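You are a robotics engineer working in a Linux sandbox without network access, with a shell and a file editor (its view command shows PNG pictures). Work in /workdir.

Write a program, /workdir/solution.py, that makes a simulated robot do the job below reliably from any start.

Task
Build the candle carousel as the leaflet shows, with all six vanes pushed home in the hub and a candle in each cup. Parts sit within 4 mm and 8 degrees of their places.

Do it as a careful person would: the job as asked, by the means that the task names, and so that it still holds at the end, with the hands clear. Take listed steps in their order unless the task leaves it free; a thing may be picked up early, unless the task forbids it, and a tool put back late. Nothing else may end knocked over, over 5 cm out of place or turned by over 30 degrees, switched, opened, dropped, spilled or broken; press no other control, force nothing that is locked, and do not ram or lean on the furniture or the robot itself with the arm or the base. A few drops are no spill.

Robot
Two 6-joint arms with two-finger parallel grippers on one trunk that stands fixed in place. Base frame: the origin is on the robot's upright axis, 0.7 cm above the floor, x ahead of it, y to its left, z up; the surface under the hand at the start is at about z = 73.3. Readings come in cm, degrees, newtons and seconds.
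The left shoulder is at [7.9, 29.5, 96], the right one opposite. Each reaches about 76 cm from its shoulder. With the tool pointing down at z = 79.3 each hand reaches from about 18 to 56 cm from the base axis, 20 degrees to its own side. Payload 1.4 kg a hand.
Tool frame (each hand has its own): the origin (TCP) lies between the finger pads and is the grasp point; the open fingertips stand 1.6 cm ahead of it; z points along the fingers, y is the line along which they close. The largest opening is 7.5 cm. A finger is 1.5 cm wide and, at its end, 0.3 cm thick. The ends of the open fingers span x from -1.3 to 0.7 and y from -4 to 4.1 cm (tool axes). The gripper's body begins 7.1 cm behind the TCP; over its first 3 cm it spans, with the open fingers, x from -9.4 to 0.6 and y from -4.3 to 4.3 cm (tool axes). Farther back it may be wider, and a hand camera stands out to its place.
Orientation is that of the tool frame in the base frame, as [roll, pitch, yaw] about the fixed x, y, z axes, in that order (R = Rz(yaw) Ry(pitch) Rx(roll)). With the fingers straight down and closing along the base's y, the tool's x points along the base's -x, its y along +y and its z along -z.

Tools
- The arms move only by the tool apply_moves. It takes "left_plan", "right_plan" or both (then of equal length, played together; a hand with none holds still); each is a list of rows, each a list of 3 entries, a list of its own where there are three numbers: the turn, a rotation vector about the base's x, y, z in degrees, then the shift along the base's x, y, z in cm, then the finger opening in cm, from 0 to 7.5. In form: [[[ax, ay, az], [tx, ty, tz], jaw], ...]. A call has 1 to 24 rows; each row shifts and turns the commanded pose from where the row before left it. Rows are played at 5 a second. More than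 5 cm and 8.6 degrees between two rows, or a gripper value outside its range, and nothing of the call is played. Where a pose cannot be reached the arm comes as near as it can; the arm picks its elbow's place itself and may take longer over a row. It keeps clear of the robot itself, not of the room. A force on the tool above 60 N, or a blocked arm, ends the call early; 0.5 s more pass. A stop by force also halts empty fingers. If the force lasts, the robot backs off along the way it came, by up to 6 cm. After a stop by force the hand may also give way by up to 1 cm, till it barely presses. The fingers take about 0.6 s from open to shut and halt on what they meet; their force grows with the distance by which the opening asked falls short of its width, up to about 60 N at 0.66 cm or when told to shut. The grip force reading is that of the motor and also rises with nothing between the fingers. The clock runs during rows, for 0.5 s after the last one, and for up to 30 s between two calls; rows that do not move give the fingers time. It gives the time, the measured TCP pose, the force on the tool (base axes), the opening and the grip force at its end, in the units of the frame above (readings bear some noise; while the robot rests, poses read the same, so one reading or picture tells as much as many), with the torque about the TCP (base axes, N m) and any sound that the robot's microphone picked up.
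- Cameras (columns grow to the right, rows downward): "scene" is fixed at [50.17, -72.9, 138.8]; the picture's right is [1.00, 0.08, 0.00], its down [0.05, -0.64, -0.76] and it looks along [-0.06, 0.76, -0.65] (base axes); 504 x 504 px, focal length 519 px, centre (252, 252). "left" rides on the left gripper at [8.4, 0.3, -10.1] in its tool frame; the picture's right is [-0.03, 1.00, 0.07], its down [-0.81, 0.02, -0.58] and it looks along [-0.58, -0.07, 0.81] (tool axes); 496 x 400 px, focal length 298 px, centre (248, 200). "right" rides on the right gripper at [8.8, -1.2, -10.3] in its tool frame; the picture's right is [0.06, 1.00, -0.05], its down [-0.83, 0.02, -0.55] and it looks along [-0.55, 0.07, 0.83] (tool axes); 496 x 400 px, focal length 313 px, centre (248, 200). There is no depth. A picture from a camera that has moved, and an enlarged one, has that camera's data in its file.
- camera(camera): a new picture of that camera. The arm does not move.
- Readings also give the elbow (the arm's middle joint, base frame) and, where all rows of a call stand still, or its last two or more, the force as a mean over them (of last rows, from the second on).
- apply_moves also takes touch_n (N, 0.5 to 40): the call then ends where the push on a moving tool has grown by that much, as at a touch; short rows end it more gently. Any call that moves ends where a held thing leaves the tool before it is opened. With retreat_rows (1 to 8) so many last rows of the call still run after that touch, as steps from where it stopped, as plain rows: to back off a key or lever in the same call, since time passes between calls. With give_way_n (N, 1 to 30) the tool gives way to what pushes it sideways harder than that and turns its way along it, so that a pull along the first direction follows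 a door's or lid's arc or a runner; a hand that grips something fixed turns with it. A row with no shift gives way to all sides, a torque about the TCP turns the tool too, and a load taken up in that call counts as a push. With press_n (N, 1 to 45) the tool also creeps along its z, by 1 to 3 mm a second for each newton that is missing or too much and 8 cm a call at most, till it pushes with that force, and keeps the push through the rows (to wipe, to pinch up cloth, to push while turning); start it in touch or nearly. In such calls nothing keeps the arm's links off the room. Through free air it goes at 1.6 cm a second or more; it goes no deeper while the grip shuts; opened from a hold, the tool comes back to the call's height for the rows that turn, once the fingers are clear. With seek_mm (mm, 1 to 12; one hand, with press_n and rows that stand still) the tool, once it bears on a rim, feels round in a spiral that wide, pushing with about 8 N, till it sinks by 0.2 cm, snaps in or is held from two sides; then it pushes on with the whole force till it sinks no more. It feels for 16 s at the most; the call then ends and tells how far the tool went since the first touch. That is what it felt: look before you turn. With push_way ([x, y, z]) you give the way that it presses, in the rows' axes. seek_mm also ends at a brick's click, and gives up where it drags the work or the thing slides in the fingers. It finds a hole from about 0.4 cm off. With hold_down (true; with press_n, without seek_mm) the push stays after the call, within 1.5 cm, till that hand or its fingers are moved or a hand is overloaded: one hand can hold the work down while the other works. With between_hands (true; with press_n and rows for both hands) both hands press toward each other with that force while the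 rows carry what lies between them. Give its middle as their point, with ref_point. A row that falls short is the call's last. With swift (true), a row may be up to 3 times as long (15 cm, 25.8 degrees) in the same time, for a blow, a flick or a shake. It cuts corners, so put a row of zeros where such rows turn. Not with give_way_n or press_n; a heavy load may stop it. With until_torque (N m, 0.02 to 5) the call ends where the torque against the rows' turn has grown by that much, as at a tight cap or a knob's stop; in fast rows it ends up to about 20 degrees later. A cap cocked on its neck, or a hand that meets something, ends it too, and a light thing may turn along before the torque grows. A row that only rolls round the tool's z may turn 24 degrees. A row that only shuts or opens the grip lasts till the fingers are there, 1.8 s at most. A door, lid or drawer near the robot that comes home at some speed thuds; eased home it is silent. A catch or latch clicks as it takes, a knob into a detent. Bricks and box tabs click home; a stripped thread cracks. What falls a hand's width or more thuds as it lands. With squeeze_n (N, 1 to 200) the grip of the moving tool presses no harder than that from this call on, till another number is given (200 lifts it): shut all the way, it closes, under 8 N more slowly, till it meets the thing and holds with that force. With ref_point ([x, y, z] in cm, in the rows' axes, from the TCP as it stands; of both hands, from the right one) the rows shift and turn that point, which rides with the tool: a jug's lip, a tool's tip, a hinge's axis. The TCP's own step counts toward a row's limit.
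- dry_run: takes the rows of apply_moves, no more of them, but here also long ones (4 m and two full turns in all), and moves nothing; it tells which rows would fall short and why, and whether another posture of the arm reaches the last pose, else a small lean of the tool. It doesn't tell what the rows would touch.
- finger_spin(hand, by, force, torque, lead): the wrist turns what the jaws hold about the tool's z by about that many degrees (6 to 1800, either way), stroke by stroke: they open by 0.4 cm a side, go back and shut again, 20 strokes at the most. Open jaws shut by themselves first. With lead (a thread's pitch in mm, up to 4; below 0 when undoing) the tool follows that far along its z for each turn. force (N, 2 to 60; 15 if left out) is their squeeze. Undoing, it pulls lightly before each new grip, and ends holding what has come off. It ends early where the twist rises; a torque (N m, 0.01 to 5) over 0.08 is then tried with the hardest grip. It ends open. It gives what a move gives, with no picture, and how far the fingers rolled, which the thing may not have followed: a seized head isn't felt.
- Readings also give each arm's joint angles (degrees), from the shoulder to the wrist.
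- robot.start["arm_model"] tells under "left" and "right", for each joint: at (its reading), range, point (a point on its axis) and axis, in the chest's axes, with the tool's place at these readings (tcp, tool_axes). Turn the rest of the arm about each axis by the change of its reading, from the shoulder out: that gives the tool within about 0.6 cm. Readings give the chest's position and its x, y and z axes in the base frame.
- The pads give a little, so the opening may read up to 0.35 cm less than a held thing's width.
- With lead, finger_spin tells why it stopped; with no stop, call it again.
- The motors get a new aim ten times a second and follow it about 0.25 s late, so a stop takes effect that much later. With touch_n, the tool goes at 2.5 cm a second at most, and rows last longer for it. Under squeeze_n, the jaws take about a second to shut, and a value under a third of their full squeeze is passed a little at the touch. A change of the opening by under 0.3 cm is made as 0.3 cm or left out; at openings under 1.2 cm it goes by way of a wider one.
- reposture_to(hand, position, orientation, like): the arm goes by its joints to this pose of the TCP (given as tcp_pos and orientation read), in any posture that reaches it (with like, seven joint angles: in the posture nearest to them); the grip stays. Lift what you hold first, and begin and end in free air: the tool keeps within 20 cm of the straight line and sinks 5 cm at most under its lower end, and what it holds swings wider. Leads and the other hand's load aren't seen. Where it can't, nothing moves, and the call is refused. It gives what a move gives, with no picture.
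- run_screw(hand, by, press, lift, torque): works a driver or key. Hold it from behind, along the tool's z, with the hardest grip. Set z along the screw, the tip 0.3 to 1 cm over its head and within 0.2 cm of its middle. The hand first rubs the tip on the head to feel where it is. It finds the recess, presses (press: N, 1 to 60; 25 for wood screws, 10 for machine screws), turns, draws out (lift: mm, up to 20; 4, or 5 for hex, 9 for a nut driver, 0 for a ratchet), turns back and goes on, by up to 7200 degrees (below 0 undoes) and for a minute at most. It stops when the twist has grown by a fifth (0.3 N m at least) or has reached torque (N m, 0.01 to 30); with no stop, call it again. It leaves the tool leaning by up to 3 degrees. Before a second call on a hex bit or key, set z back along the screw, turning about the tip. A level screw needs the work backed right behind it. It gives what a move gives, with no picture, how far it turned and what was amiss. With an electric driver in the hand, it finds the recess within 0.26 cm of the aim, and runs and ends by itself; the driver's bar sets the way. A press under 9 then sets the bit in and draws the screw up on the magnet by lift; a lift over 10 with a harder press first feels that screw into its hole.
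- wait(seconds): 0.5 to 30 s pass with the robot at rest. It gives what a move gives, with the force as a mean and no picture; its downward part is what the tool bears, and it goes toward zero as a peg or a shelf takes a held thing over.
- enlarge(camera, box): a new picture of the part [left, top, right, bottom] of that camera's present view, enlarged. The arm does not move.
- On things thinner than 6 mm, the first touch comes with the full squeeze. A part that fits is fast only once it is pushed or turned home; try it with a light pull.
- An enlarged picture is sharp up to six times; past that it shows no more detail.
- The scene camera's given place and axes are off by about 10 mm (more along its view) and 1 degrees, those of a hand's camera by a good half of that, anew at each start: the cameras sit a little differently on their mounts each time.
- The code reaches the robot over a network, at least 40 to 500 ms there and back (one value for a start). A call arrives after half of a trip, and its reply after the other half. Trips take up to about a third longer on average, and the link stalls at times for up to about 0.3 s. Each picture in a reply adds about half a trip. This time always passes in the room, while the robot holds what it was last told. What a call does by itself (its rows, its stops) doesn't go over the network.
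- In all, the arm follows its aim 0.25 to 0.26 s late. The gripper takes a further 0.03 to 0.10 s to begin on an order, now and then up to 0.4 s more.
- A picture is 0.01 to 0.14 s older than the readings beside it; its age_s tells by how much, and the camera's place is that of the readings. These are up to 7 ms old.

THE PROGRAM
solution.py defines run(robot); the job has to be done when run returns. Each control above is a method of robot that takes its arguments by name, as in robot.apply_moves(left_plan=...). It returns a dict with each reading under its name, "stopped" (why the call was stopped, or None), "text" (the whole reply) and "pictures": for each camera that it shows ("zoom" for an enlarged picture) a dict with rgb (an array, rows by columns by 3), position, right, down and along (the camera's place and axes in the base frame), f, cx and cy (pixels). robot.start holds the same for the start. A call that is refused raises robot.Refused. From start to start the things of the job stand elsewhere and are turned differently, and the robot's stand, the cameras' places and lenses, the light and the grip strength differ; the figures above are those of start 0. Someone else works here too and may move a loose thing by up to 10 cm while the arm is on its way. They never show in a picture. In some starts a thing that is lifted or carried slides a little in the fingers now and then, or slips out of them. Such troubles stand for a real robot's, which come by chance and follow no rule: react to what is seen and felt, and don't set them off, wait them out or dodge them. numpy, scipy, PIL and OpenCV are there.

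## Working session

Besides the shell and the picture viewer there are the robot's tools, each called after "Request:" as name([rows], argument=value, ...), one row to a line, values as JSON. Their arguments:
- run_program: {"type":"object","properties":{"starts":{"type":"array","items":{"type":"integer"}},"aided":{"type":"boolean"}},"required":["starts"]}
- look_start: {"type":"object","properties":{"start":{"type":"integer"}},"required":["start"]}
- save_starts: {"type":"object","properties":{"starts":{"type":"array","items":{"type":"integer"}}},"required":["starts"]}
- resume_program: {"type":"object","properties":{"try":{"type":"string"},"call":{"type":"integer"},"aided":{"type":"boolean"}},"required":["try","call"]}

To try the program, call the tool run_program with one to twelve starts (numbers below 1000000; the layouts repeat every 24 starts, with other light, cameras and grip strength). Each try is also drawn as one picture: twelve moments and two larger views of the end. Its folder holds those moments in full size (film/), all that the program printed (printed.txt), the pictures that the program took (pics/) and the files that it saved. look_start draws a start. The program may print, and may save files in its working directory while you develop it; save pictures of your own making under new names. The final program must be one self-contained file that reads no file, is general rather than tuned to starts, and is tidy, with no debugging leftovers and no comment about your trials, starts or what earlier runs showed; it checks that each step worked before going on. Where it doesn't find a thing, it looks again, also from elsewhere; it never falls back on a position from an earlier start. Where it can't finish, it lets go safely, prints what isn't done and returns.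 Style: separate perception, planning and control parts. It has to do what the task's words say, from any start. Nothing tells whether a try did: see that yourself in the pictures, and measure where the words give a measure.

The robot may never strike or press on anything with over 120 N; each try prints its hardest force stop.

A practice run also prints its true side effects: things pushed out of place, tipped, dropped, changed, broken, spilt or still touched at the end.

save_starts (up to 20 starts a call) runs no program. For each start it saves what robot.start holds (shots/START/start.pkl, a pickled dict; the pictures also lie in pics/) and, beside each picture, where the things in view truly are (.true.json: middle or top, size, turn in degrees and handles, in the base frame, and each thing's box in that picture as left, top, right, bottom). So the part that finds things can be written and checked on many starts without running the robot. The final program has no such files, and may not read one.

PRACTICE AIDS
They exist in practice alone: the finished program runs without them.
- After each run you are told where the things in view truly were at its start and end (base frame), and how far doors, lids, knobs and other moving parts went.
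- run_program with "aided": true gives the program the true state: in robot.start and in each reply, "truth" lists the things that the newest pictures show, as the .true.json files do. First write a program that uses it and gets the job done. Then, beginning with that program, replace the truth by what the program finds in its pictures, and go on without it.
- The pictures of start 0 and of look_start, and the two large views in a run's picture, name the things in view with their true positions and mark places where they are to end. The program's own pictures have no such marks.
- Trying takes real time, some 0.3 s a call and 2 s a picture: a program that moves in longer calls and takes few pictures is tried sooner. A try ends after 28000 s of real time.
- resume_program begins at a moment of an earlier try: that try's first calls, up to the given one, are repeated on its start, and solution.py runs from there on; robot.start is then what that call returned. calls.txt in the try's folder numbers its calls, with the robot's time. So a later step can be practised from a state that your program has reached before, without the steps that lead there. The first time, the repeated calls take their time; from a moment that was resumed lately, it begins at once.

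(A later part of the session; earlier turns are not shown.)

```bash
cd /workdir; ls; wc -l src/*.py tools/*.py; cat src/a_geom.py src/b_shapes.py src/c_kit.py
```

```text
build
pics
runs
shots
solution.py
src
start0
tools
v
   189 src/a_geom.py
   134 src/b_shapes.py
   132 src/c_kit.py
    86 src/d_view.py
   127 src/e_fit.py
   106 src/f_belief.py
   110 src/g_world.py
   223 src/h_eyes.py
   223 src/i_plan.py
   113 src/j_drive.py
   171 src/k_job.py
    13 tools/cams.py
    11 tools/common.py
    86 tools/dev.py
    45 tools/devarm.py
    11 tools/draw.py
    73 tools/fit2.py
    18 tools/fitdims.py
    66 tools/fitfinger.py
    25 tools/kin1.py
    26 tools/kin2.py
    23 tools/mock.py
    15 tools/mont.py
    49 tools/params.py
     5 tools/sub.py
    14 tools/tab.py
    26 tools/testdet.py
     5 tools/view.py
     4 tools/watchdog.py
  2129 total
import itertools
from dataclasses import dataclass
from functools import cached_property, lru_cache

import cv2
import numpy as np
from scipy.linalg import block_diag
from scipy.sparse.csgraph import dijkstra
from scipy.spatial import ConvexHull, cKDTree
from scipy.spatial.transform import Rotation

# ----------------------------------------------------------------------------------------
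# Geometry. Lengths are in cm and angles in degrees; a pose is a 4 x 4 matrix.
# ----------------------------------------------------------------------------------------

X, Y, Z = np.eye(3)


def unit(v):
    v = np.asarray(v, float)
    return v / np.maximum(np.linalg.norm(v, axis=-1, keepdims=True), 1e-12)


def length(v):
    return np.linalg.norm(v, axis=-1)


def wrap(angle, period=360.0):
    return (angle + period / 2) % period - period / 2


def skew(v):
    return np.array([[0, -v[2], v[1]], [v[2], 0, -v[0]], [-v[1], v[0], 0]])


def rot(vector):
    """Rotation matrix of a rotation vector."""
    vector = np.radians(vector)
    angle = max(np.sqrt(vector @ vector), 1e-9)
    k = skew(vector / angle)
    return np.eye(3) + np.sin(angle) * k + (1 - np.cos(angle)) * k @ k


def rotvec(matrix):
    return Rotation.from_matrix(matrix[..., :3, :3]).as_rotvec(degrees=True)


def pose(rotation=None, position=(0, 0, 0)):
    out = np.eye(4)
    if rotation is not None:
        out[:3, :3] = rotation
    out[:3, 3] = position
    return out


def shift(x=0.0, y=0.0, z=0.0):
    return pose(None, (x, y, z))


def turn(vector, about=(0, 0, 0)):
    """Pose that turns by a rotation vector about a point."""
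    r = rot(vector)
    return pose(r, np.asarray(about) - r @ about)


def inverse(p):
    return np.linalg.inv(p)


def apply(p, points):
    """Points moved by a pose, or by each pose of a stack."""
    moved = np.asarray(points) @ np.swapaxes(p[..., :3, :3], -1, -2)
    return moved + (p[..., None, :3, 3] if np.ndim(points) > 1 else p[..., :3, 3])


def heading(v):
    return np.degrees(np.arctan2(v[..., 1], v[..., 0]))


def level(angle):
    """Level unit vector with the given heading."""
    a = np.radians(angle)
    return np.stack([np.cos(a), np.sin(a), np.zeros_like(a)], -1)


def angle_between(a, b):
    return np.degrees(np.arccos(np.clip(np.sum(unit(a) * unit(b), -1), -1, 1)))


def nudge(p, step):
    """Shift a pose by step[:3] and turn it about its own origin by step[3:], in outer axes."""
    return pose(rot(step[3:]) @ p[:3, :3], p[:3, 3] + step[:3])


def gap(a, b):
    """The nudge that takes pose a to pose b."""
    return np.r_[b[:3, 3] - a[:3, 3], rotvec(b[:3, :3] @ a[:3, :3].T)]


def between(a, b, share):
    return nudge(a, gap(a, b) * share)


def carry(arm, axes=np.eye(3)):
    """Matrix that restates a nudge for a point at the given arm, and then in other axes."""
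    return np.block([[axes, -axes @ np.radians(skew(arm))], [np.zeros((3, 3)), axes]])


def pointing(position, yaw=0.0, tilt=0.0):
    """Tool pose with the fingers down, then raised by `tilt` toward the heading `yaw`."""
    return pose(rot(yaw * Z) @ rot((180 - tilt) * Y), position)


class Kinematics:
    """Closed-form kinematics of one arm. Joints: pan, shoulder, elbow, pitch, roll, spin."""

    def __init__(self, model, chest):
        points, axes = np.array(model["point"]), np.array(model["axis"])
        at, limits = np.array(model["at"]), np.array(model["range"])
        wrist = points[5] + axes[5] * ((points[6] - points[5]) @ axes[5])
        forearm = points[4] - points[3]
        outward = np.cross(axes[1], Z)
        self.shoulder = np.r_[points[0, :2], points[1, 2]] + chest
        self.offset = (points[1] - points[0]) @ outward
        self.upper = length(points[3] - points[1])
        self.fore = length(forearm)
        self.link = length(wrist - points[4])
        self.bend = at[1] + at[3] - np.degrees(np.arctan2(forearm @ outward, forearm[2]))
        self.wrist_in_tool = np.array(model["tool_axes"]) @ (wrist - model["tcp"])
        self.limits = np.array([[-110, 110], limits[1], [self.bend, limits[3, 1]], limits[4],
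                                limits[5] - 90, limits[6]])

    def chain(self, q):
        """Shoulder, elbow, pitch joint and wrist positions, and the tool's pose."""
        q = np.radians(np.asarray(q, float))[..., None]
        out = np.cos(q[..., 0, :]) * X + np.sin(q[..., 0, :]) * Y
        side = np.cross(Z, out)

        def along(angle):
            return np.sin(angle) * out + np.cos(angle) * Z

        shoulder = self.shoulder + self.offset * out
        elbow = shoulder + self.upper * along(q[..., 1, :])
        pitch = elbow + self.fore * along(q[..., 1, :] + q[..., 2, :] - np.radians(self.bend))
        link = along(q[..., 1:4, :].sum(-2))
        wrist = pitch + self.link * link
        z = np.cos(q[..., 4, :]) * link + np.sin(q[..., 4, :]) * side
        neutral = np.cross(side, link)
        x = np.cos(q[..., 5, :]) * neutral + np.sin(q[..., 5, :]) * np.cross(z, neutral)
        tool = np.zeros(z.shape[:-1] + (4, 4))
        tool[..., :3, :3] = np.stack([x, np.cross(z, x), z], -1)
        tool[..., :3, 3] = wrist - tool[..., :3, :3] @ self.wrist_in_tool
        tool[..., 3, 3] = 1
        return shoulder, elbow, pitch, wrist, tool

    def forward(self, q):
        return self.chain(q)[-1]

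    def jacobian(self, q, point=(0, 0, 0)):
        """The nudge of a point of the tool for one degree of each joint."""
        here, *others = self.forward(q + np.vstack([np.zeros(6), 0.01 * np.eye(6)])) @ shift(*point)
        return np.array([gap(here, other) for other in others]).T / 0.01

    def solve(self, tool):
        """Joint angles for tool poses; out of reach, the elbow comes out beyond its limit."""
        x, z = tool[..., :3, 0], tool[..., :3, 2]
        wrist = tool[..., :3, 3] + tool[..., :3, :3] @ self.wrist_in_tool - self.shoulder
        pan = heading(wrist)
        out, side = level(pan), level(pan + 90)
        link_angle = np.arctan2(-np.sum(z * out, -1), -z[..., 2]) + np.pi
        link = np.sin(link_angle)[..., None] * out + np.cos(link_angle)[..., None] * Z
        neutral = np.cross(side, link)
        spin = np.arctan2(np.sum(x * np.cross(z, neutral), -1), np.sum(x * neutral, -1))
        reach = np.sum(wrist * out, -1) - self.offset - self.link * np.sin(link_angle)
        rise = wrist[..., 2] - self.link * np.cos(link_angle)
        cosine = (reach**2 + rise**2 - self.upper**2 - self.fore**2) / (2 * self.upper * self.fore)
        elbow = np.arccos(np.clip(cosine, -1, 1)) - np.sqrt(2 * np.maximum(cosine - 1, 0))
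        shoulder = np.arctan2(reach, rise) - np.arctan2(
            self.fore * np.sin(elbow), self.upper + self.fore * np.cos(elbow))
        elbow = elbow + np.radians(self.bend)
        roll = np.arcsin(np.clip(np.sum(z * side, -1), -1, 1))
        return np.degrees(np.stack(
            [np.radians(pan), shoulder, elbow, link_angle - shoulder - elbow, roll, spin], -1))

    def room(self, q):
        """Each joint's distance from its nearer limit."""
        return np.minimum(q - self.limits[:, 0], self.limits[:, 1] - q)


# ----------------------------------------------------------------------------------------
# Models: the shapes of the kit's parts and of the hand.
# ----------------------------------------------------------------------------------------

PLAIN, WOOD, WAX, RED, GREEN, WHITE, BRASS, BROWN, GREY = range(9)


def spaced(a, b, step):
    """Evenly spaced points between two points, the ends left out."""
    a, b = np.asarray(a, float), np.asarray(b, float)
    n = max(1, int(round(length(b - a) / step)))
    return a + (b - a) * ((np.arange(n) + 0.5) / n)[:, None]


def block(xs, ys, zs):
    return np.array(list(itertools.product(xs, ys, zs)), float)


def thinned(points, step):
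    return points[np.unique(np.round(points / step), axis=0, return_index=True)[1]]


class Shape:
    """A union of convex solids, with the edges that a camera can see on it."""

    def __init__(self, step=0.25):
        self.step = step
        self.edges = np.zeros((0, 14))  # point, direction, two face normals, crease flag, paint
        self.flanks = np.zeros((0, 7))  # axis point, radius, normal (radial, axial), paint
        self.planes = np.zeros((0, 4))
        self.firsts = []
        self.triangles = []
        self.corners = np.zeros((0, 3))
        self.middle, self.radius = np.zeros(3), 0.0

    def _add_edges(self, points, *rest):
        columns = [np.broadcast_to(c, (len(points), np.shape(c)[-1])) for c in rest]
        self.edges = np.vstack([self.edges, np.hstack([points] + columns)])

    def solid(self, corners):
        """Add a convex solid that hides and obstructs, but has no edges to be matched."""
        hull = ConvexHull(corners)
        self.firsts.append(len(self.planes))
        self.planes = np.vstack([self.planes, np.unique(hull.equations.round(5), axis=0)])
        self.triangles += list(hull.points[hull.simplices])
        self.corners = np.vstack([self.corners, hull.points[hull.vertices]])
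        self.middle = (self.corners.min(0) + self.corners.max(0)) / 2
        self.radius = length(self.corners - self.middle).max()
        return self

    def faceted(self, corners, paint, creases=True):
        hull = ConvexHull(corners)
        for a, others in enumerate(hull.neighbors):
            for b in others[others > a]:
                na, nb = hull.equations[a, :3], hull.equations[b, :3]
                if na @ nb < 0.999:
                    p, q = hull.points[np.intersect1d(hull.simplices[a], hull.simplices[b])]
                    self._add_edges(spaced(p, q, self.step), unit(q - p), na, nb,
                                    [creases and na @ nb < 0.3], [paint])
        return self.solid(corners)

    def turned(self, profile, paint, at=(0, 0, 0), creases=()):
        """Add a body of revolution; the profile lists (radius, height) from the bottom up."""
        profile = np.array([(0, profile[0][1]), *profile, (0, profile[-1][1])], float)
        normals = unit(np.diff(profile, axis=0))[:, ::-1] * (1, -1)
        for i, (r, z) in enumerate(profile[1:-1]):
            count = max(8, int(2 * np.pi * r / self.step))
            out = level(np.arange(count) * 360 / count)
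            na, nb = (n[0] * out + n[1] * Z for n in normals[i:i + 2])
            self._add_edges(at + r * out + z * Z, np.cross(Z, out), na, nb, [i in creases], [paint])
        ring = level(np.arange(0, 360, 15 if profile[:, 0].max() > 3 else 36))
        for a, b, normal in zip(profile, profile[1:], normals):
            if normal[0] > 0.1:
                self.solid(np.vstack([at + r * ring + z * Z for r, z in (a, b)]))
                rows = [[*(at + z * Z), r, *normal, paint] for r, z in spaced(a, b, self.step)]
                self.flanks = np.vstack([self.flanks, rows])
        return self

    def mark(self, line, *normals, paint=PLAIN):
        """Add a visible line on one face, such as the rim of a hole, or between two faces."""
        for p, q in zip(line, line[1:]):
            self._add_edges(spaced(p, q, self.step), unit(q - p), normals[0], normals[-1],
                            [True], [paint])
        return self

    def hole(self, at, radius):
        return self.mark(at + radius * level(np.arange(0, 361, 20)), Z)

    @cached_property
    def cloud(self):
        """Points all over the surface."""
        points = [self.corners]
        for triangle in self.triangles:
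            n = int(length(triangle - triangle[[1, 2, 0]]).max() / 0.4) + 1
            a, b = np.triu_indices(n + 1)
            points.append(np.c_[a, b - a, n - b] @ triangle / n)
        return thinned(np.vstack(points), 0.4)

    def outline(self, eye):
        """Visible edge points, their directions, outward normals (0 at creases) and paints."""
        e = self.edges
        sight = unit(eye - e[:, :3])
        a, b = np.sum(sight * e[:, 6:9], 1), np.sum(sight * e[:, 9:12], 1)
        rim = a * b < 0
        keep = rim | ((np.minimum(a, b) > 0.15) & (e[:, 12] > 0))
        found = [np.c_[e[:, :6], (e[:, 6:9] + e[:, 9:12]) * rim[:, None], e[:, 13]][keep]]
        f = self.flanks
        sight = eye - f[:, :3]
        cosine = (f[:, 3] - f[:, 5] / f[:, 4] * sight[:, 2]) / (length(sight[:, :2]) + 1e-9)
        seen = np.abs(cosine) < 0.98
        f, azimuth, spread = f[seen], heading(sight[seen]), np.degrees(np.arccos(cosine[seen]))
        for out in (level(azimuth + spread), level(azimuth - spread)):
            found.append(np.c_[f[:, :3] + f[:, 3:4] * out, f[:, 4:5] * Z - f[:, 5:6] * out,
                               f[:, 4:5] * out + f[:, 5:6] * Z, f[:, 6]])
        found = np.vstack(found)
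        found = found[~self.hides(found[:, :3], eye)]
        return found[:, :3], found[:, 3:6], found[:, 6:9], found[:, 9].astype(int)

    def hides(self, points, eye, grow=-0.015):
        """Which points have this shape between them and the eye."""
        start = points + 0.25 * unit(eye - points)
        a = (start @ self.planes[:, :3].T + self.planes[:, 3] - grow).astype(np.float32)
        slope = (self.planes @ np.r_[eye, 1] - grow).astype(np.float32) - a + np.float32(1e-7)
        share = -a / slope
        enter = np.maximum.reduceat(np.where(slope < 0, share, 0), self.firsts, axis=1)
        leave = np.minimum.reduceat(np.where(slope > 0, share, 1), self.firsts, axis=1)
        return (np.maximum(enter, 0) < np.minimum(leave, 1)).any(1)

    def distance(self, points):
        """A lower bound on the distance of points from the shape, negative inside it."""
        outside = points @ self.planes[:, :3].T + self.planes[:, 3]
        return np.maximum.reduceat(outside, self.firsts, axis=-1).min(-1)


# The kit at unit size. Every part's z is up as it is built in; a vane's x runs from its tenon.
PLATE_TOP, PIN_TOP, CUP_TOP, CUP_FLOOR = 1.72, 3.3, 3.07, 1.97
CUPS = block((-5.01, 5.01), (-5.98, 5.98), (0,))
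POST_SPACING = 6.935
POST_SHOULDERS, POST_TOP = (1.26, 14.75), 16.05
TURNTABLE_REST, SHAFT_TOP = 2.04, 18.66
BRIDGE_THICKNESS = 1.15
HUB_FLAT, HUB_THICKNESS, HUB_BORE = 2.5, 2.26, 2.11
TENON = 1.225
BOARD_THICKNESS = 0.85
BOARD_SPAN = np.array([(-40.4, -17.9), (40.4, 12.0)])


def board_shape():
    """The board with its post holder and vane rests, the table, and the leaflet behind it."""
    shape = Shape().solid(block(*BOARD_SPAN.T, (-BOARD_THICKNESS, 0)))
    shape.solid(block((-36.6, -27.9), (5.3, 8.3), (0, 1.56)))
    for x, y in itertools.product((17.1, 31.0), (-11.7, -3.0, 5.7)):
        shape.solid(block((x - 2.8, x + 2.8), (y - 0.42, y + 0.42), (0, 1.38)))
    table = block((-150, 150), (-150, 150), (-20, -BOARD_THICKNESS))
    leaflet = np.vstack([block((-26, 26), (16, 45), (-1,)), block((-26, 26), (29,), (26,))])
    return shape.solid(table).solid(leaflet)


def base_shape():
    shape = Shape(1.0).turned([(9.61, 0), (9.61, 1.5), (9.4, PLATE_TOP)], BROWN)
    shape.step = 0.3
    shape.turned([(0.29, PLATE_TOP), (0.29, 3.15), (0.15, PIN_TOP)], PLAIN)
    for cup in CUPS:
        shape.turned([(1.74, 1.92), (1.74, 1.97), (1.138, 1.97), (1.138, CUP_TOP)], BRASS, cup, [3])
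        shape.hole(cup + (CUP_TOP - 0.08) * Z, 0.882)
    for x in (-POST_SPACING, POST_SPACING):
        shape.hole((x, 0, PLATE_TOP - 0.07), 0.44)
    return shape


def turntable_shape():
    shape = Shape(0.3).turned([(4.445, 0), (4.445, 1.51)], WHITE, creases=[1])
    shape.turned([(0.72, 1.51), (0.72, 10.4), (0.28, 10.79)], WOOD)
    shape.turned([(0.282, 10.79), (0.282, 18.5), (0.14, SHAFT_TOP)], BRASS)
    for angle in (90, 210, 330):
        shape.turned([(1.095, 2.18), (0.03, 6.44)], GREEN, 2.987 * level(angle))
    return shape


def candle_shape():
    return Shape(0.15).turned([(0.77, 0), (0.87, 0.1), (0.87, 4.79), (0.42, 5.25)], WAX)


def post_shape():
    low, high = POST_SHOULDERS
    shape = Shape(0.25).turned(
        [(0.82, low), (0.82, 2.41), (0.605, 2.78), (0.79, 3.25), (0.615, 3.61), (0.806, 7.93),
         (0.65, 12.41), (0.81, 12.95), (0.64, 13.4), (0.82, 13.9), (0.82, high)], RED)
    shape.step = 0.15
    shape.turned([(0.32, 0), (0.44, 0.12), (0.44, low)], WOOD)
    return shape.turned([(0.44, high), (0.44, POST_TOP - 0.12), (0.32, POST_TOP)], WOOD)


def bridge_shape():
    shape = Shape().faceted(block((-8.28, 8.28), (-1.245, 1.245), (0, BRIDGE_THICKNESS)), GREEN)
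    for x in (-POST_SPACING, POST_SPACING):
        shape.hole((x, 0, BRIDGE_THICKNESS - 0.08), 0.453)
    return shape.hole((0, 0, BRIDGE_THICKNESS - 0.13), 0.341)


def hub_shape():
    ring = level(np.arange(30, 360, 60)) * HUB_FLAT / np.cos(np.pi / 6)
    shape = Shape(0.15).faceted(np.vstack([ring, ring + HUB_THICKNESS * Z]), RED)
    shape.turned([(0.683, HUB_THICKNESS), (0.683, 3.43), (0.783, 3.83), (0.24, 4.66)], WOOD)
    socket = block((HUB_FLAT - 0.08,), (-0.427, 0.427), (-0.295, 0.295))[[0, 1, 3, 2, 0]]
    for angle in range(0, 360, 60):
        shape.mark((socket + HUB_THICKNESS / 2 * Z) @ rot(angle * Z).T, level(angle))
    return shape


def vane_shape():
    shape = Shape(0.2).faceted(np.vstack([block((0,), (-0.32, 0.32), (-0.2, 0.2)), block(
        (0.12, TENON), (-0.42, 0.42), (-0.295, 0.295))]), WOOD)
    shape.faceted(block((TENON, 7.51), (-0.53, 0.53), (-0.46, 0.46)), WOOD)
    blade = np.vstack([block((x,), (-w, w), (-0.06, 0.06))
                       for x, w in ((4.08, 1.08), (10.275, 2.135), (11.24, 1.165))])
    return shape.faceted(blade @ rot(27 * X).T, WOOD, creases=False)


SHAPES = {"board": board_shape(), "base": base_shape(), "turntable": turntable_shape(),
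          "candle": candle_shape(), "post": post_shape(), "bridge": bridge_shape(),
          "hub": hub_shape(), "vane": vane_shape()}


# A finger in the tool's frame: for each z, the x of its back edge and the y of its two faces.
FINGER = np.array([(-6.1, -7.7, 0.36, 2.38), (-5.0, -6.63, 0.31, 2.35), (-1.0, -3.06, 0.12, 0.74),
                   (1.55, -0.58, 0.0, 0.31), (1.68, -0.4, 0.0, 0.25)])
FINGER_FRONT = 0.61


def finger_edges(opening, side):
    """A finger's inner back, inner front and outer front edges, from the root to the tip."""
    z, back, inner, outer = FINGER.T
    front = np.full(len(z), FINGER_FRONT)
    return [np.c_[x, side * (y + opening / 2), z]
            for x, y in ((back, inner), (0.49 - 0.025 * z, inner), (front, outer))]


@lru_cache(64)
def hand_shape(opening):
    shape = Shape(0.2).solid(block((-9.4, 0.9), (-6, 6), (-17, -5.9)))
    for side in (1, -1):
        back, front, outer = finger_edges(opening, side)
        for rows in (slice(0, 3), slice(2, 5)):
            shape.solid(np.vstack([back[rows], front[rows], outer[rows]]))
        shape.mark(back, -side * Y, -X, paint=GREY).mark(outer, X, side * Y - X, paint=GREY)
        shape.mark(front[1:3], X, -side * Y)
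        shape.mark(np.array([back[-1], front[-1], outer[-1]]), X, Z, paint=GREY)
    return shape


@lru_cache(64)
def hand_balls(opening):
    """Balls (centre and radius) that stand for the gripper when clearances are checked."""
    balls = []
    for side, z in itertools.product((1, -1), (1.6, 1.1, 0.5, -0.2, -1, -2, -3, -4, -5)):
        back, inner, outer = (np.interp(z, FINGER[:, 0], column) for column in FINGER.T[1:])
        radius = (outer - inner) / 2
        count = int((FINGER_FRONT - back) / (0.4 + radius)) + 2
        balls += [(x, side * (opening / 2 + inner + radius), z, radius)
                  for x in np.linspace(back + radius, FINGER_FRONT - radius, count)]
    balls += [(*at, 1.7) for at in block((-8, -5.6, -3.2, -0.8), (-3.3, -1.1, 1.1, 3.3), (-7.9,))]
    balls += [(-4.4, 0, z, 3.8) for z in (-11, -14, -17)]
    return np.array(balls)
```

```bash
cd /workdir; cat src/d_view.py src/e_fit.py src/f_belief.py
```

```text
# ----------------------------------------------------------------------------------------
# Perception: pictures, fitting shapes to them, and one joint estimate of where things are.
# ----------------------------------------------------------------------------------------

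# Each paint's hue and its leeway, then its least and greatest saturation.
PAINTS = {PLAIN: (0, 181, 0, 1), WOOD: (42, 26, 0.1, 0.75), WAX: (40, 24, 0.35, 1),
          RED: (-10, 26, 0.3, 1), GREEN: (125, 55, 0.1, 1), WHITE: (0, 181, 0, 0.3),
          BRASS: (42, 24, 0.2, 1), BROWN: (20, 40, 0.05, 1), GREY: (0, 181, 0, 0.3)}


class View:
    """One picture with its lens; the camera's pose is kept elsewhere."""

    def __init__(self, picture):
        self.rgb = picture["rgb"]
        self.f = picture["f"]
        self.centre = np.array([picture["cx"], picture["cy"]]) - 0.5
        self.size = np.array(self.rgb.shape[1::-1])
        levels = cv2.GaussianBlur(self.rgb.astype(np.float32), (0, 0), 0.9)
        around = cv2.GaussianBlur(levels, (0, 0), 4) + 20
        gx, gy = (cv2.Scharr(levels, -1, i, 1 - i) / (32 * around) for i in (1, 0))
        gx, gy = (cv2.transform(g, 1.6 * np.eye(3) - 1 / 3) for g in (gx, gy))
        self.tensor = cv2.merge([cv2.transform(g, np.ones((1, 3)))
                                 for g in (gx * gx, gx * gy, gy * gy)])
        hue, saturation, _ = cv2.split(cv2.cvtColor(levels, cv2.COLOR_RGB2HSV))
        by_hue = sum((abs(wrap(np.arange(361) - middle)) < leeway) << paint
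                     for paint, (middle, leeway, _, _) in PAINTS.items())
        by_saturation = sum((abs(np.linspace(0, 1, 101) - (low + high) / 2) <= (high - low) / 2)
                            << paint for paint, (_, _, low, high) in PAINTS.items())
        self.paints = np.uint16(by_hue[np.int16(hue)] & by_saturation[np.int16(saturation * 100)])

    @cached_property
    def halved(self):
        cx, cy = (self.centre + 0.5) / 2
        rgb = cv2.resize(self.rgb, None, fx=0.5, fy=0.5, interpolation=cv2.INTER_AREA)
        return View({"rgb": rgb, "f": self.f / 2, "cx": cx, "cy": cy})

    def pixels(self, points):
        return self.centre + self.f * points[..., :2] / np.maximum(points[..., 2:], 0.5)

    def rays(self, pixels):
        return np.c_[(pixels - self.centre) / self.f, np.ones(len(pixels))]

    def shows(self, pixels, border=3):
        return np.all((pixels > border) & (pixels < self.size - 1 - border), -1)

    def contrast(self, pixels, normals):
        """Strength of the edges across the given normals; pixels is a 2-d array of points."""
        t = cv2.remap(self.tensor, np.float32(pixels), None, cv2.INTER_LINEAR)
        nx, ny = np.moveaxis(np.float32(normals), -1, 0)
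        across = t[..., 0] * nx * nx + 2 * t[..., 1] * nx * ny + t[..., 2] * ny * ny
        return np.sqrt(np.abs(across)) - np.sqrt(np.abs(t[..., 0] + t[..., 2] - across))

    def painted(self, pixels, paint):
        """A weight that is low where the colour can't be the given paint."""
        flags = cv2.remap(self.paints, np.float32(pixels), None, cv2.INTER_NEAREST)
        return np.float32([0.2, 1])[(flags >> np.uint16(paint)) & 1]

    def likeness(self, pixels, normals, paint):
        """How much the picture looks like the border of something with the given paint."""
        c = np.maximum(self.contrast(pixels, normals), 0)
        return c / (c + 0.04) * self.painted(pixels - 2.5 * normals, paint)

    def edges_near(self, pixels, normals, paint, reach):
        """Offsets and strengths of the edges met along each normal."""
        steps = np.arange(-reach - 1, reach + 2.0)
        line = pixels[:, None] + steps[:, None] * normals[:, None]
        aside = (normals[:, ::-1] * (1, -1))[:, None]
        c = sum(self.contrast(line + k * aside, normals[:, None]) for k in (-1.3, 0, 1.3)) / 3
        before, here, after = c[:, :-2], c[:, 1:-1], c[:, 2:]
        peak = (here > before) & (here >= after) & (here > 0.008)
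        offsets = steps[1:-1] + peak * 0.5 * (after - before) / (2 * here - before - after + 1e-9)
        inside = self.painted(line[:, 1:-1] - 2.5 * normals[:, None], paint[:, None])
        return offsets, peak * here / (np.abs(here) + 0.04) * inside

    def seeds(self, paint, step, reach):
        """Pixels on a grid that have the given paint and a strong edge within reach."""
        strong = np.uint8(self.tensor[..., 0] + self.tensor[..., 2] > 0.04**2)
        near = cv2.dilate(strong, np.ones((2 * reach + 1,) * 2))
        return step * np.argwhere(((self.paints >> paint) & near)[::step, ::step])[:, ::-1]


def camera_pose(picture):
    return pose(np.array([picture[k] for k in ("right", "down", "along")]).T, picture["position"])


@dataclass
class Fit:
    """Where a shape lies before a camera, and how well the picture bears that out."""
    relative: np.ndarray
    information: np.ndarray
    pull: np.ndarray
    quality: float
    support: int
    surprise: float

    @property
    def merit(self):
        return self.quality * min(1.0, 0.8 + self.support / 300) - 0.004 * self.surprise


class Matcher:
    """Aligns a shape's outline with the edges of a view.

    The seven unknowns are a nudge of the pose, in camera axes, and the change of size.
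    `hidden` tells which points, in camera coordinates, other things cover."""

    def __init__(self, view, shape, relative, scale, spread, hidden=None):
        self.view, self.shape, self.hidden = view, shape, hidden
        self.relative, self.scale = relative, scale
        self.spread = spread + 1e-8 * np.eye(7)
        self.stiffness = np.linalg.inv(self.spread)

    def visible(self, change, most):
        """The part of the shape's outline that the view should show."""
        relative, scale = nudge(self.relative, change[:6]), self.scale + change[6]
        outline = self.shape.outline(inverse(relative)[:3, 3] / scale)
        points = apply(relative, scale * outline[0])
        keep = np.flatnonzero(self.view.shows(self.view.pixels(points)) & (points[:, 2] > 2))
        keep = keep[::len(keep) // (2 * most) + 1]
        if self.hidden and len(keep):
            keep = keep[~self.hidden(points[keep])]
        return [column[keep[::len(keep) // most + 1]] for column in outline]

    def trace(self, change, outline):
        """Outline pixels, their normals, paints, depths and slopes against the unknowns."""
        relative, scale = nudge(self.relative, change[:6]), self.scale + change[6]
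        arms, along, outward = (column @ relative[:3, :3].T for column in outline[:3])
        points = scale * arms + relative[:3, 3]
        pixels = self.view.pixels(points)
        normals = unit(self.view.pixels(points + 0.01 * along) - pixels)[:, ::-1] * (1, -1)
        normals[np.sum(normals * (self.view.pixels(points + 0.01 * outward) - pixels), 1) < 0] *= -1
        depth = points[:, 2:]
        slope = np.c_[normals, -np.sum(normals * points[:, :2] / depth, 1)] * self.view.f / depth
        slopes = np.c_[slope, np.radians(np.cross(scale * arms, slope)), np.sum(slope * arms, 1)]
        return pixels, normals, outline[3] * outward.any(1), depth[:, 0], slopes

    def slides(self, change, count):
        """Starting values that slide the whole outline onto strong edges."""
        pixels, normals, paint, depth, _ = self.trace(change, self.visible(change, 120))
        if len(pixels) < 12:
            return []
        f, relative = self.view.f, nudge(self.relative, change[:6])
        ray = self.view.rays(pixels).mean(0)
        slope = np.c_[np.eye(2), -ray[:2]] * f / depth.mean()
        arm = ray * depth.mean() - relative[:3, 3]
        slopes = np.c_[slope, np.radians(np.cross(arm, slope)), slope @ arm / self.scale]
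        spread = slopes @ self.spread @ slopes.T + np.eye(2)
        reach = np.minimum(3.5 * np.sqrt(np.diag(spread)), 130)
        if reach.max() < 6:
            return [change]
        step = max(1.5, reach.max() / 40)
        grid = np.stack(np.meshgrid(*(np.arange(-r, r, step) for r in reach)), -1)
        shifts = grid.reshape(-1, 2)
        score = self.view.likeness(pixels[:, None] + shifts, normals[:, None], paint[:, None])
        score = cv2.GaussianBlur(score.mean(0).reshape(grid.shape[:2]), (0, 0), 1.0)
        peak = (score == cv2.dilate(score, np.ones((5, 5)))).ravel()
        weighted = shifts @ np.linalg.inv(spread)
        score = score.ravel() * peak * np.exp(-0.02 * np.sum(weighted * shifts, 1))
        best = [i for i in np.argsort(-score)[:count] if score[i] > 0.6 * score.max()]
        return [change + self.spread @ slopes.T @ weighted[i] for i in best] + [change]

    def refine(self, change, blurs):
        outline = self.visible(change, 150)
        for blur in (*blurs, 2, 1.3):
            if blur == 2:
                outline = self.visible(change, 400)
            pixels, normals, paint, depth, slopes = self.trace(change, outline)
            if len(pixels) < 12:
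                return None
            offsets, strength = self.view.edges_near(pixels, normals, paint, int(2.5 * blur) + 2)
            noise = np.maximum(0.4 * blur, 0.012 * self.view.f / depth)
            trust = min(1.0, 80 / len(pixels)) / noise**2
            # Blur makes a whole outline look a little swollen or shrunk; that is allowed for.
            swelling = (paint != PLAIN) * (0.4 + 0.008 * self.view.f / depth)
            expected = np.zeros((len(pixels), 1))
            for width in (blur, blur, 0.8 * blur, 0.7 * blur):
                pull = strength * np.exp(-0.5 * ((offsets - expected) / width)**2)
                chosen, weights = offsets[np.arange(len(pixels)), pull.argmax(1)], pull.max(1) * trust
                swollen = weights * swelling / (1 + weights @ swelling**2)
                weighted = slopes.T * weights - np.outer(slopes.T @ (weights * swelling), swollen)
                information = weighted @ slopes
                step = np.linalg.solve(information + self.stiffness,
                                       weighted @ chosen - self.stiffness @ change)
                expected = (slopes @ step + swelling * (swollen @ (chosen - slopes @ step)))[:, None]
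            change = change + step
        near = np.abs(offsets - expected) < np.maximum(1.2, 3 * noise)[:, None]
        quality = np.minimum((strength * near).max(1) / 0.35, 1).mean()
        return Fit(nudge(self.relative, change[:6]), information,
                   (information + self.stiffness) @ change, quality, len(pixels),
                   change @ self.stiffness @ change)

    def best(self, good=0.8):
        """The best fit, or None if too little is in view."""
        fits = []
        for change in self.slides(np.zeros(7), 3):
            for blurs in ((3,), (14, 8, 5, 3)):
                if max((fit.merit for fit in fits), default=0) < good:
                    fits += filter(None, [self.refine(change, blurs)])
        return max(fits, key=lambda fit: fit.merit, default=None)

    def scores(self, shifts):
        """How well the outline matches the picture after each of many shifts in space."""
        outline = self.visible(np.zeros(7), 60)
        if len(outline[0]) < 12:
            return np.zeros(len(shifts))
        _, normals, paint, _, _ = self.trace(np.zeros(7), outline)
        points = np.float32(apply(self.relative, self.scale * outline[0]))[:, None]
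        return np.concatenate([
            self.view.likeness(self.view.pixels(points + some), normals[:, None], paint[:, None])
            .mean(0) for some in np.array_split(np.float32(shifts), len(shifts) // 5000 + 1)])


class Frame:
    """A camera, a tool or a part, placed in its parent's frame."""

    def __init__(self, kind, parent, local):
        self.kind, self.parent, self.local = kind, parent, local
        self.slot = None
        self.misses = 0

    @property
    def pose(self):
        return self.parent.pose @ self.local if self.parent else self.local

    def slopes(self):
        """The nudge of the local pose for each of this frame's unknowns."""
        return np.eye(6)

    def correct(self, step):
        self.local = nudge(self.local, step)


class Linkage(Frame):
    """An arm's end; its unknowns are the offsets of the joints' readings."""

    def __init__(self, parent, kinematics, q):
        super().__init__("linkage", parent, kinematics.forward(q))
        self.kinematics, self.q, self.offsets = kinematics, q, np.zeros(6)

    def slopes(self):
        return self.kinematics.jacobian(self.q + self.offsets)

    def correct(self, step):
        self.offsets = self.offsets + step
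        self.local = self.kinematics.forward(self.q + self.offsets)


class Belief:
    """A Kalman filter over the kit's size and the poses of all frames."""

    def __init__(self):
        self.scale = 1.0
        self.spread = np.array([[0.03**2]])
        self.frames = []

    def add(self, frame, doubt):
        frame.slot = slice(len(self.spread), len(self.spread) + 6)
        self.spread = np.pad(self.spread, (0, 6))
        self.frames.append(frame)
        self.loosen(frame, doubt)
        return frame

    def remove(self, frame):
        self.spread = np.delete(np.delete(self.spread, frame.slot, 0), frame.slot, 1)
        self.frames.remove(frame)
        for i, each in enumerate(self.frames):
            each.slot = slice(1 + 6 * i, 7 + 6 * i)

    def loosen(self, frame, doubt, about=None):
        """Add doubt in the parent's axes, for shifts and for turns about a point of the parent."""
        root = carry(np.zeros(3) if about is None else frame.local[:3, 3] - about) * doubt
        self.spread[frame.slot, frame.slot] += root @ root.T

    def fade(self, frame, local, doubt, keep=0.0):
        """Draw a frame toward the given local pose, keeping a share of what was known."""
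        frame.local = between(local, frame.local, keep)
        self.spread[frame.slot] *= keep
        self.spread[:, frame.slot] *= keep
        self.loosen(frame, np.sqrt(1 - keep**2) * np.array(doubt))

    def slopes(self, frame, seen_from):
        """Slopes, against all unknowns, of a frame's nudge in another's axes and of the size."""
        slopes = np.zeros((7, len(self.spread)))
        slopes[6, 0] = 1
        point, axes = frame.pose[:3, 3], seen_from.pose[:3, :3]
        for link, sign in ((frame, 1), (seen_from, -1)):
            while link:
                outer = link.parent.pose[:3, :3] if link.parent else np.eye(3)
                restate = carry((point - link.pose[:3, 3]) @ outer, axes.T @ outer)
                slopes[:6, link.slot] += sign * restate @ link.slopes()
                link = link.parent
        return slopes

    def relation(self, frame, seen_from):
        """A frame's pose in another frame, the kit's size, and their spread."""
        slopes = self.slopes(frame, seen_from)
        return inverse(seen_from.pose) @ frame.pose, self.scale, slopes @ self.spread @ slopes.T

    def attach(self, frame, parent):
        """From now on the frame moves with the new parent."""
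        change = np.eye(len(self.spread))
        change[frame.slot] = self.slopes(frame, parent)[:6]
        self.spread = change @ self.spread @ change.T
        frame.local, frame.parent = inverse(parent.pose) @ frame.pose, parent

    def absorb(self, frame, camera, fit, noise):
        """Take in a fit; `noise` is the spread of the errors that the fit itself can't see."""
        slopes = self.slopes(frame, camera)
        shared = self.spread @ slopes.T
        gain = shared @ np.linalg.inv(np.eye(7) + fit.information @ (slopes @ shared + noise))
        step = gain @ fit.pull
        spread = self.spread - gain @ fit.information @ shared.T
        self.spread = (spread + spread.T) / 2
        self.scale += step[0]
        for each in self.frames:
            each.correct(step[each.slot])
```

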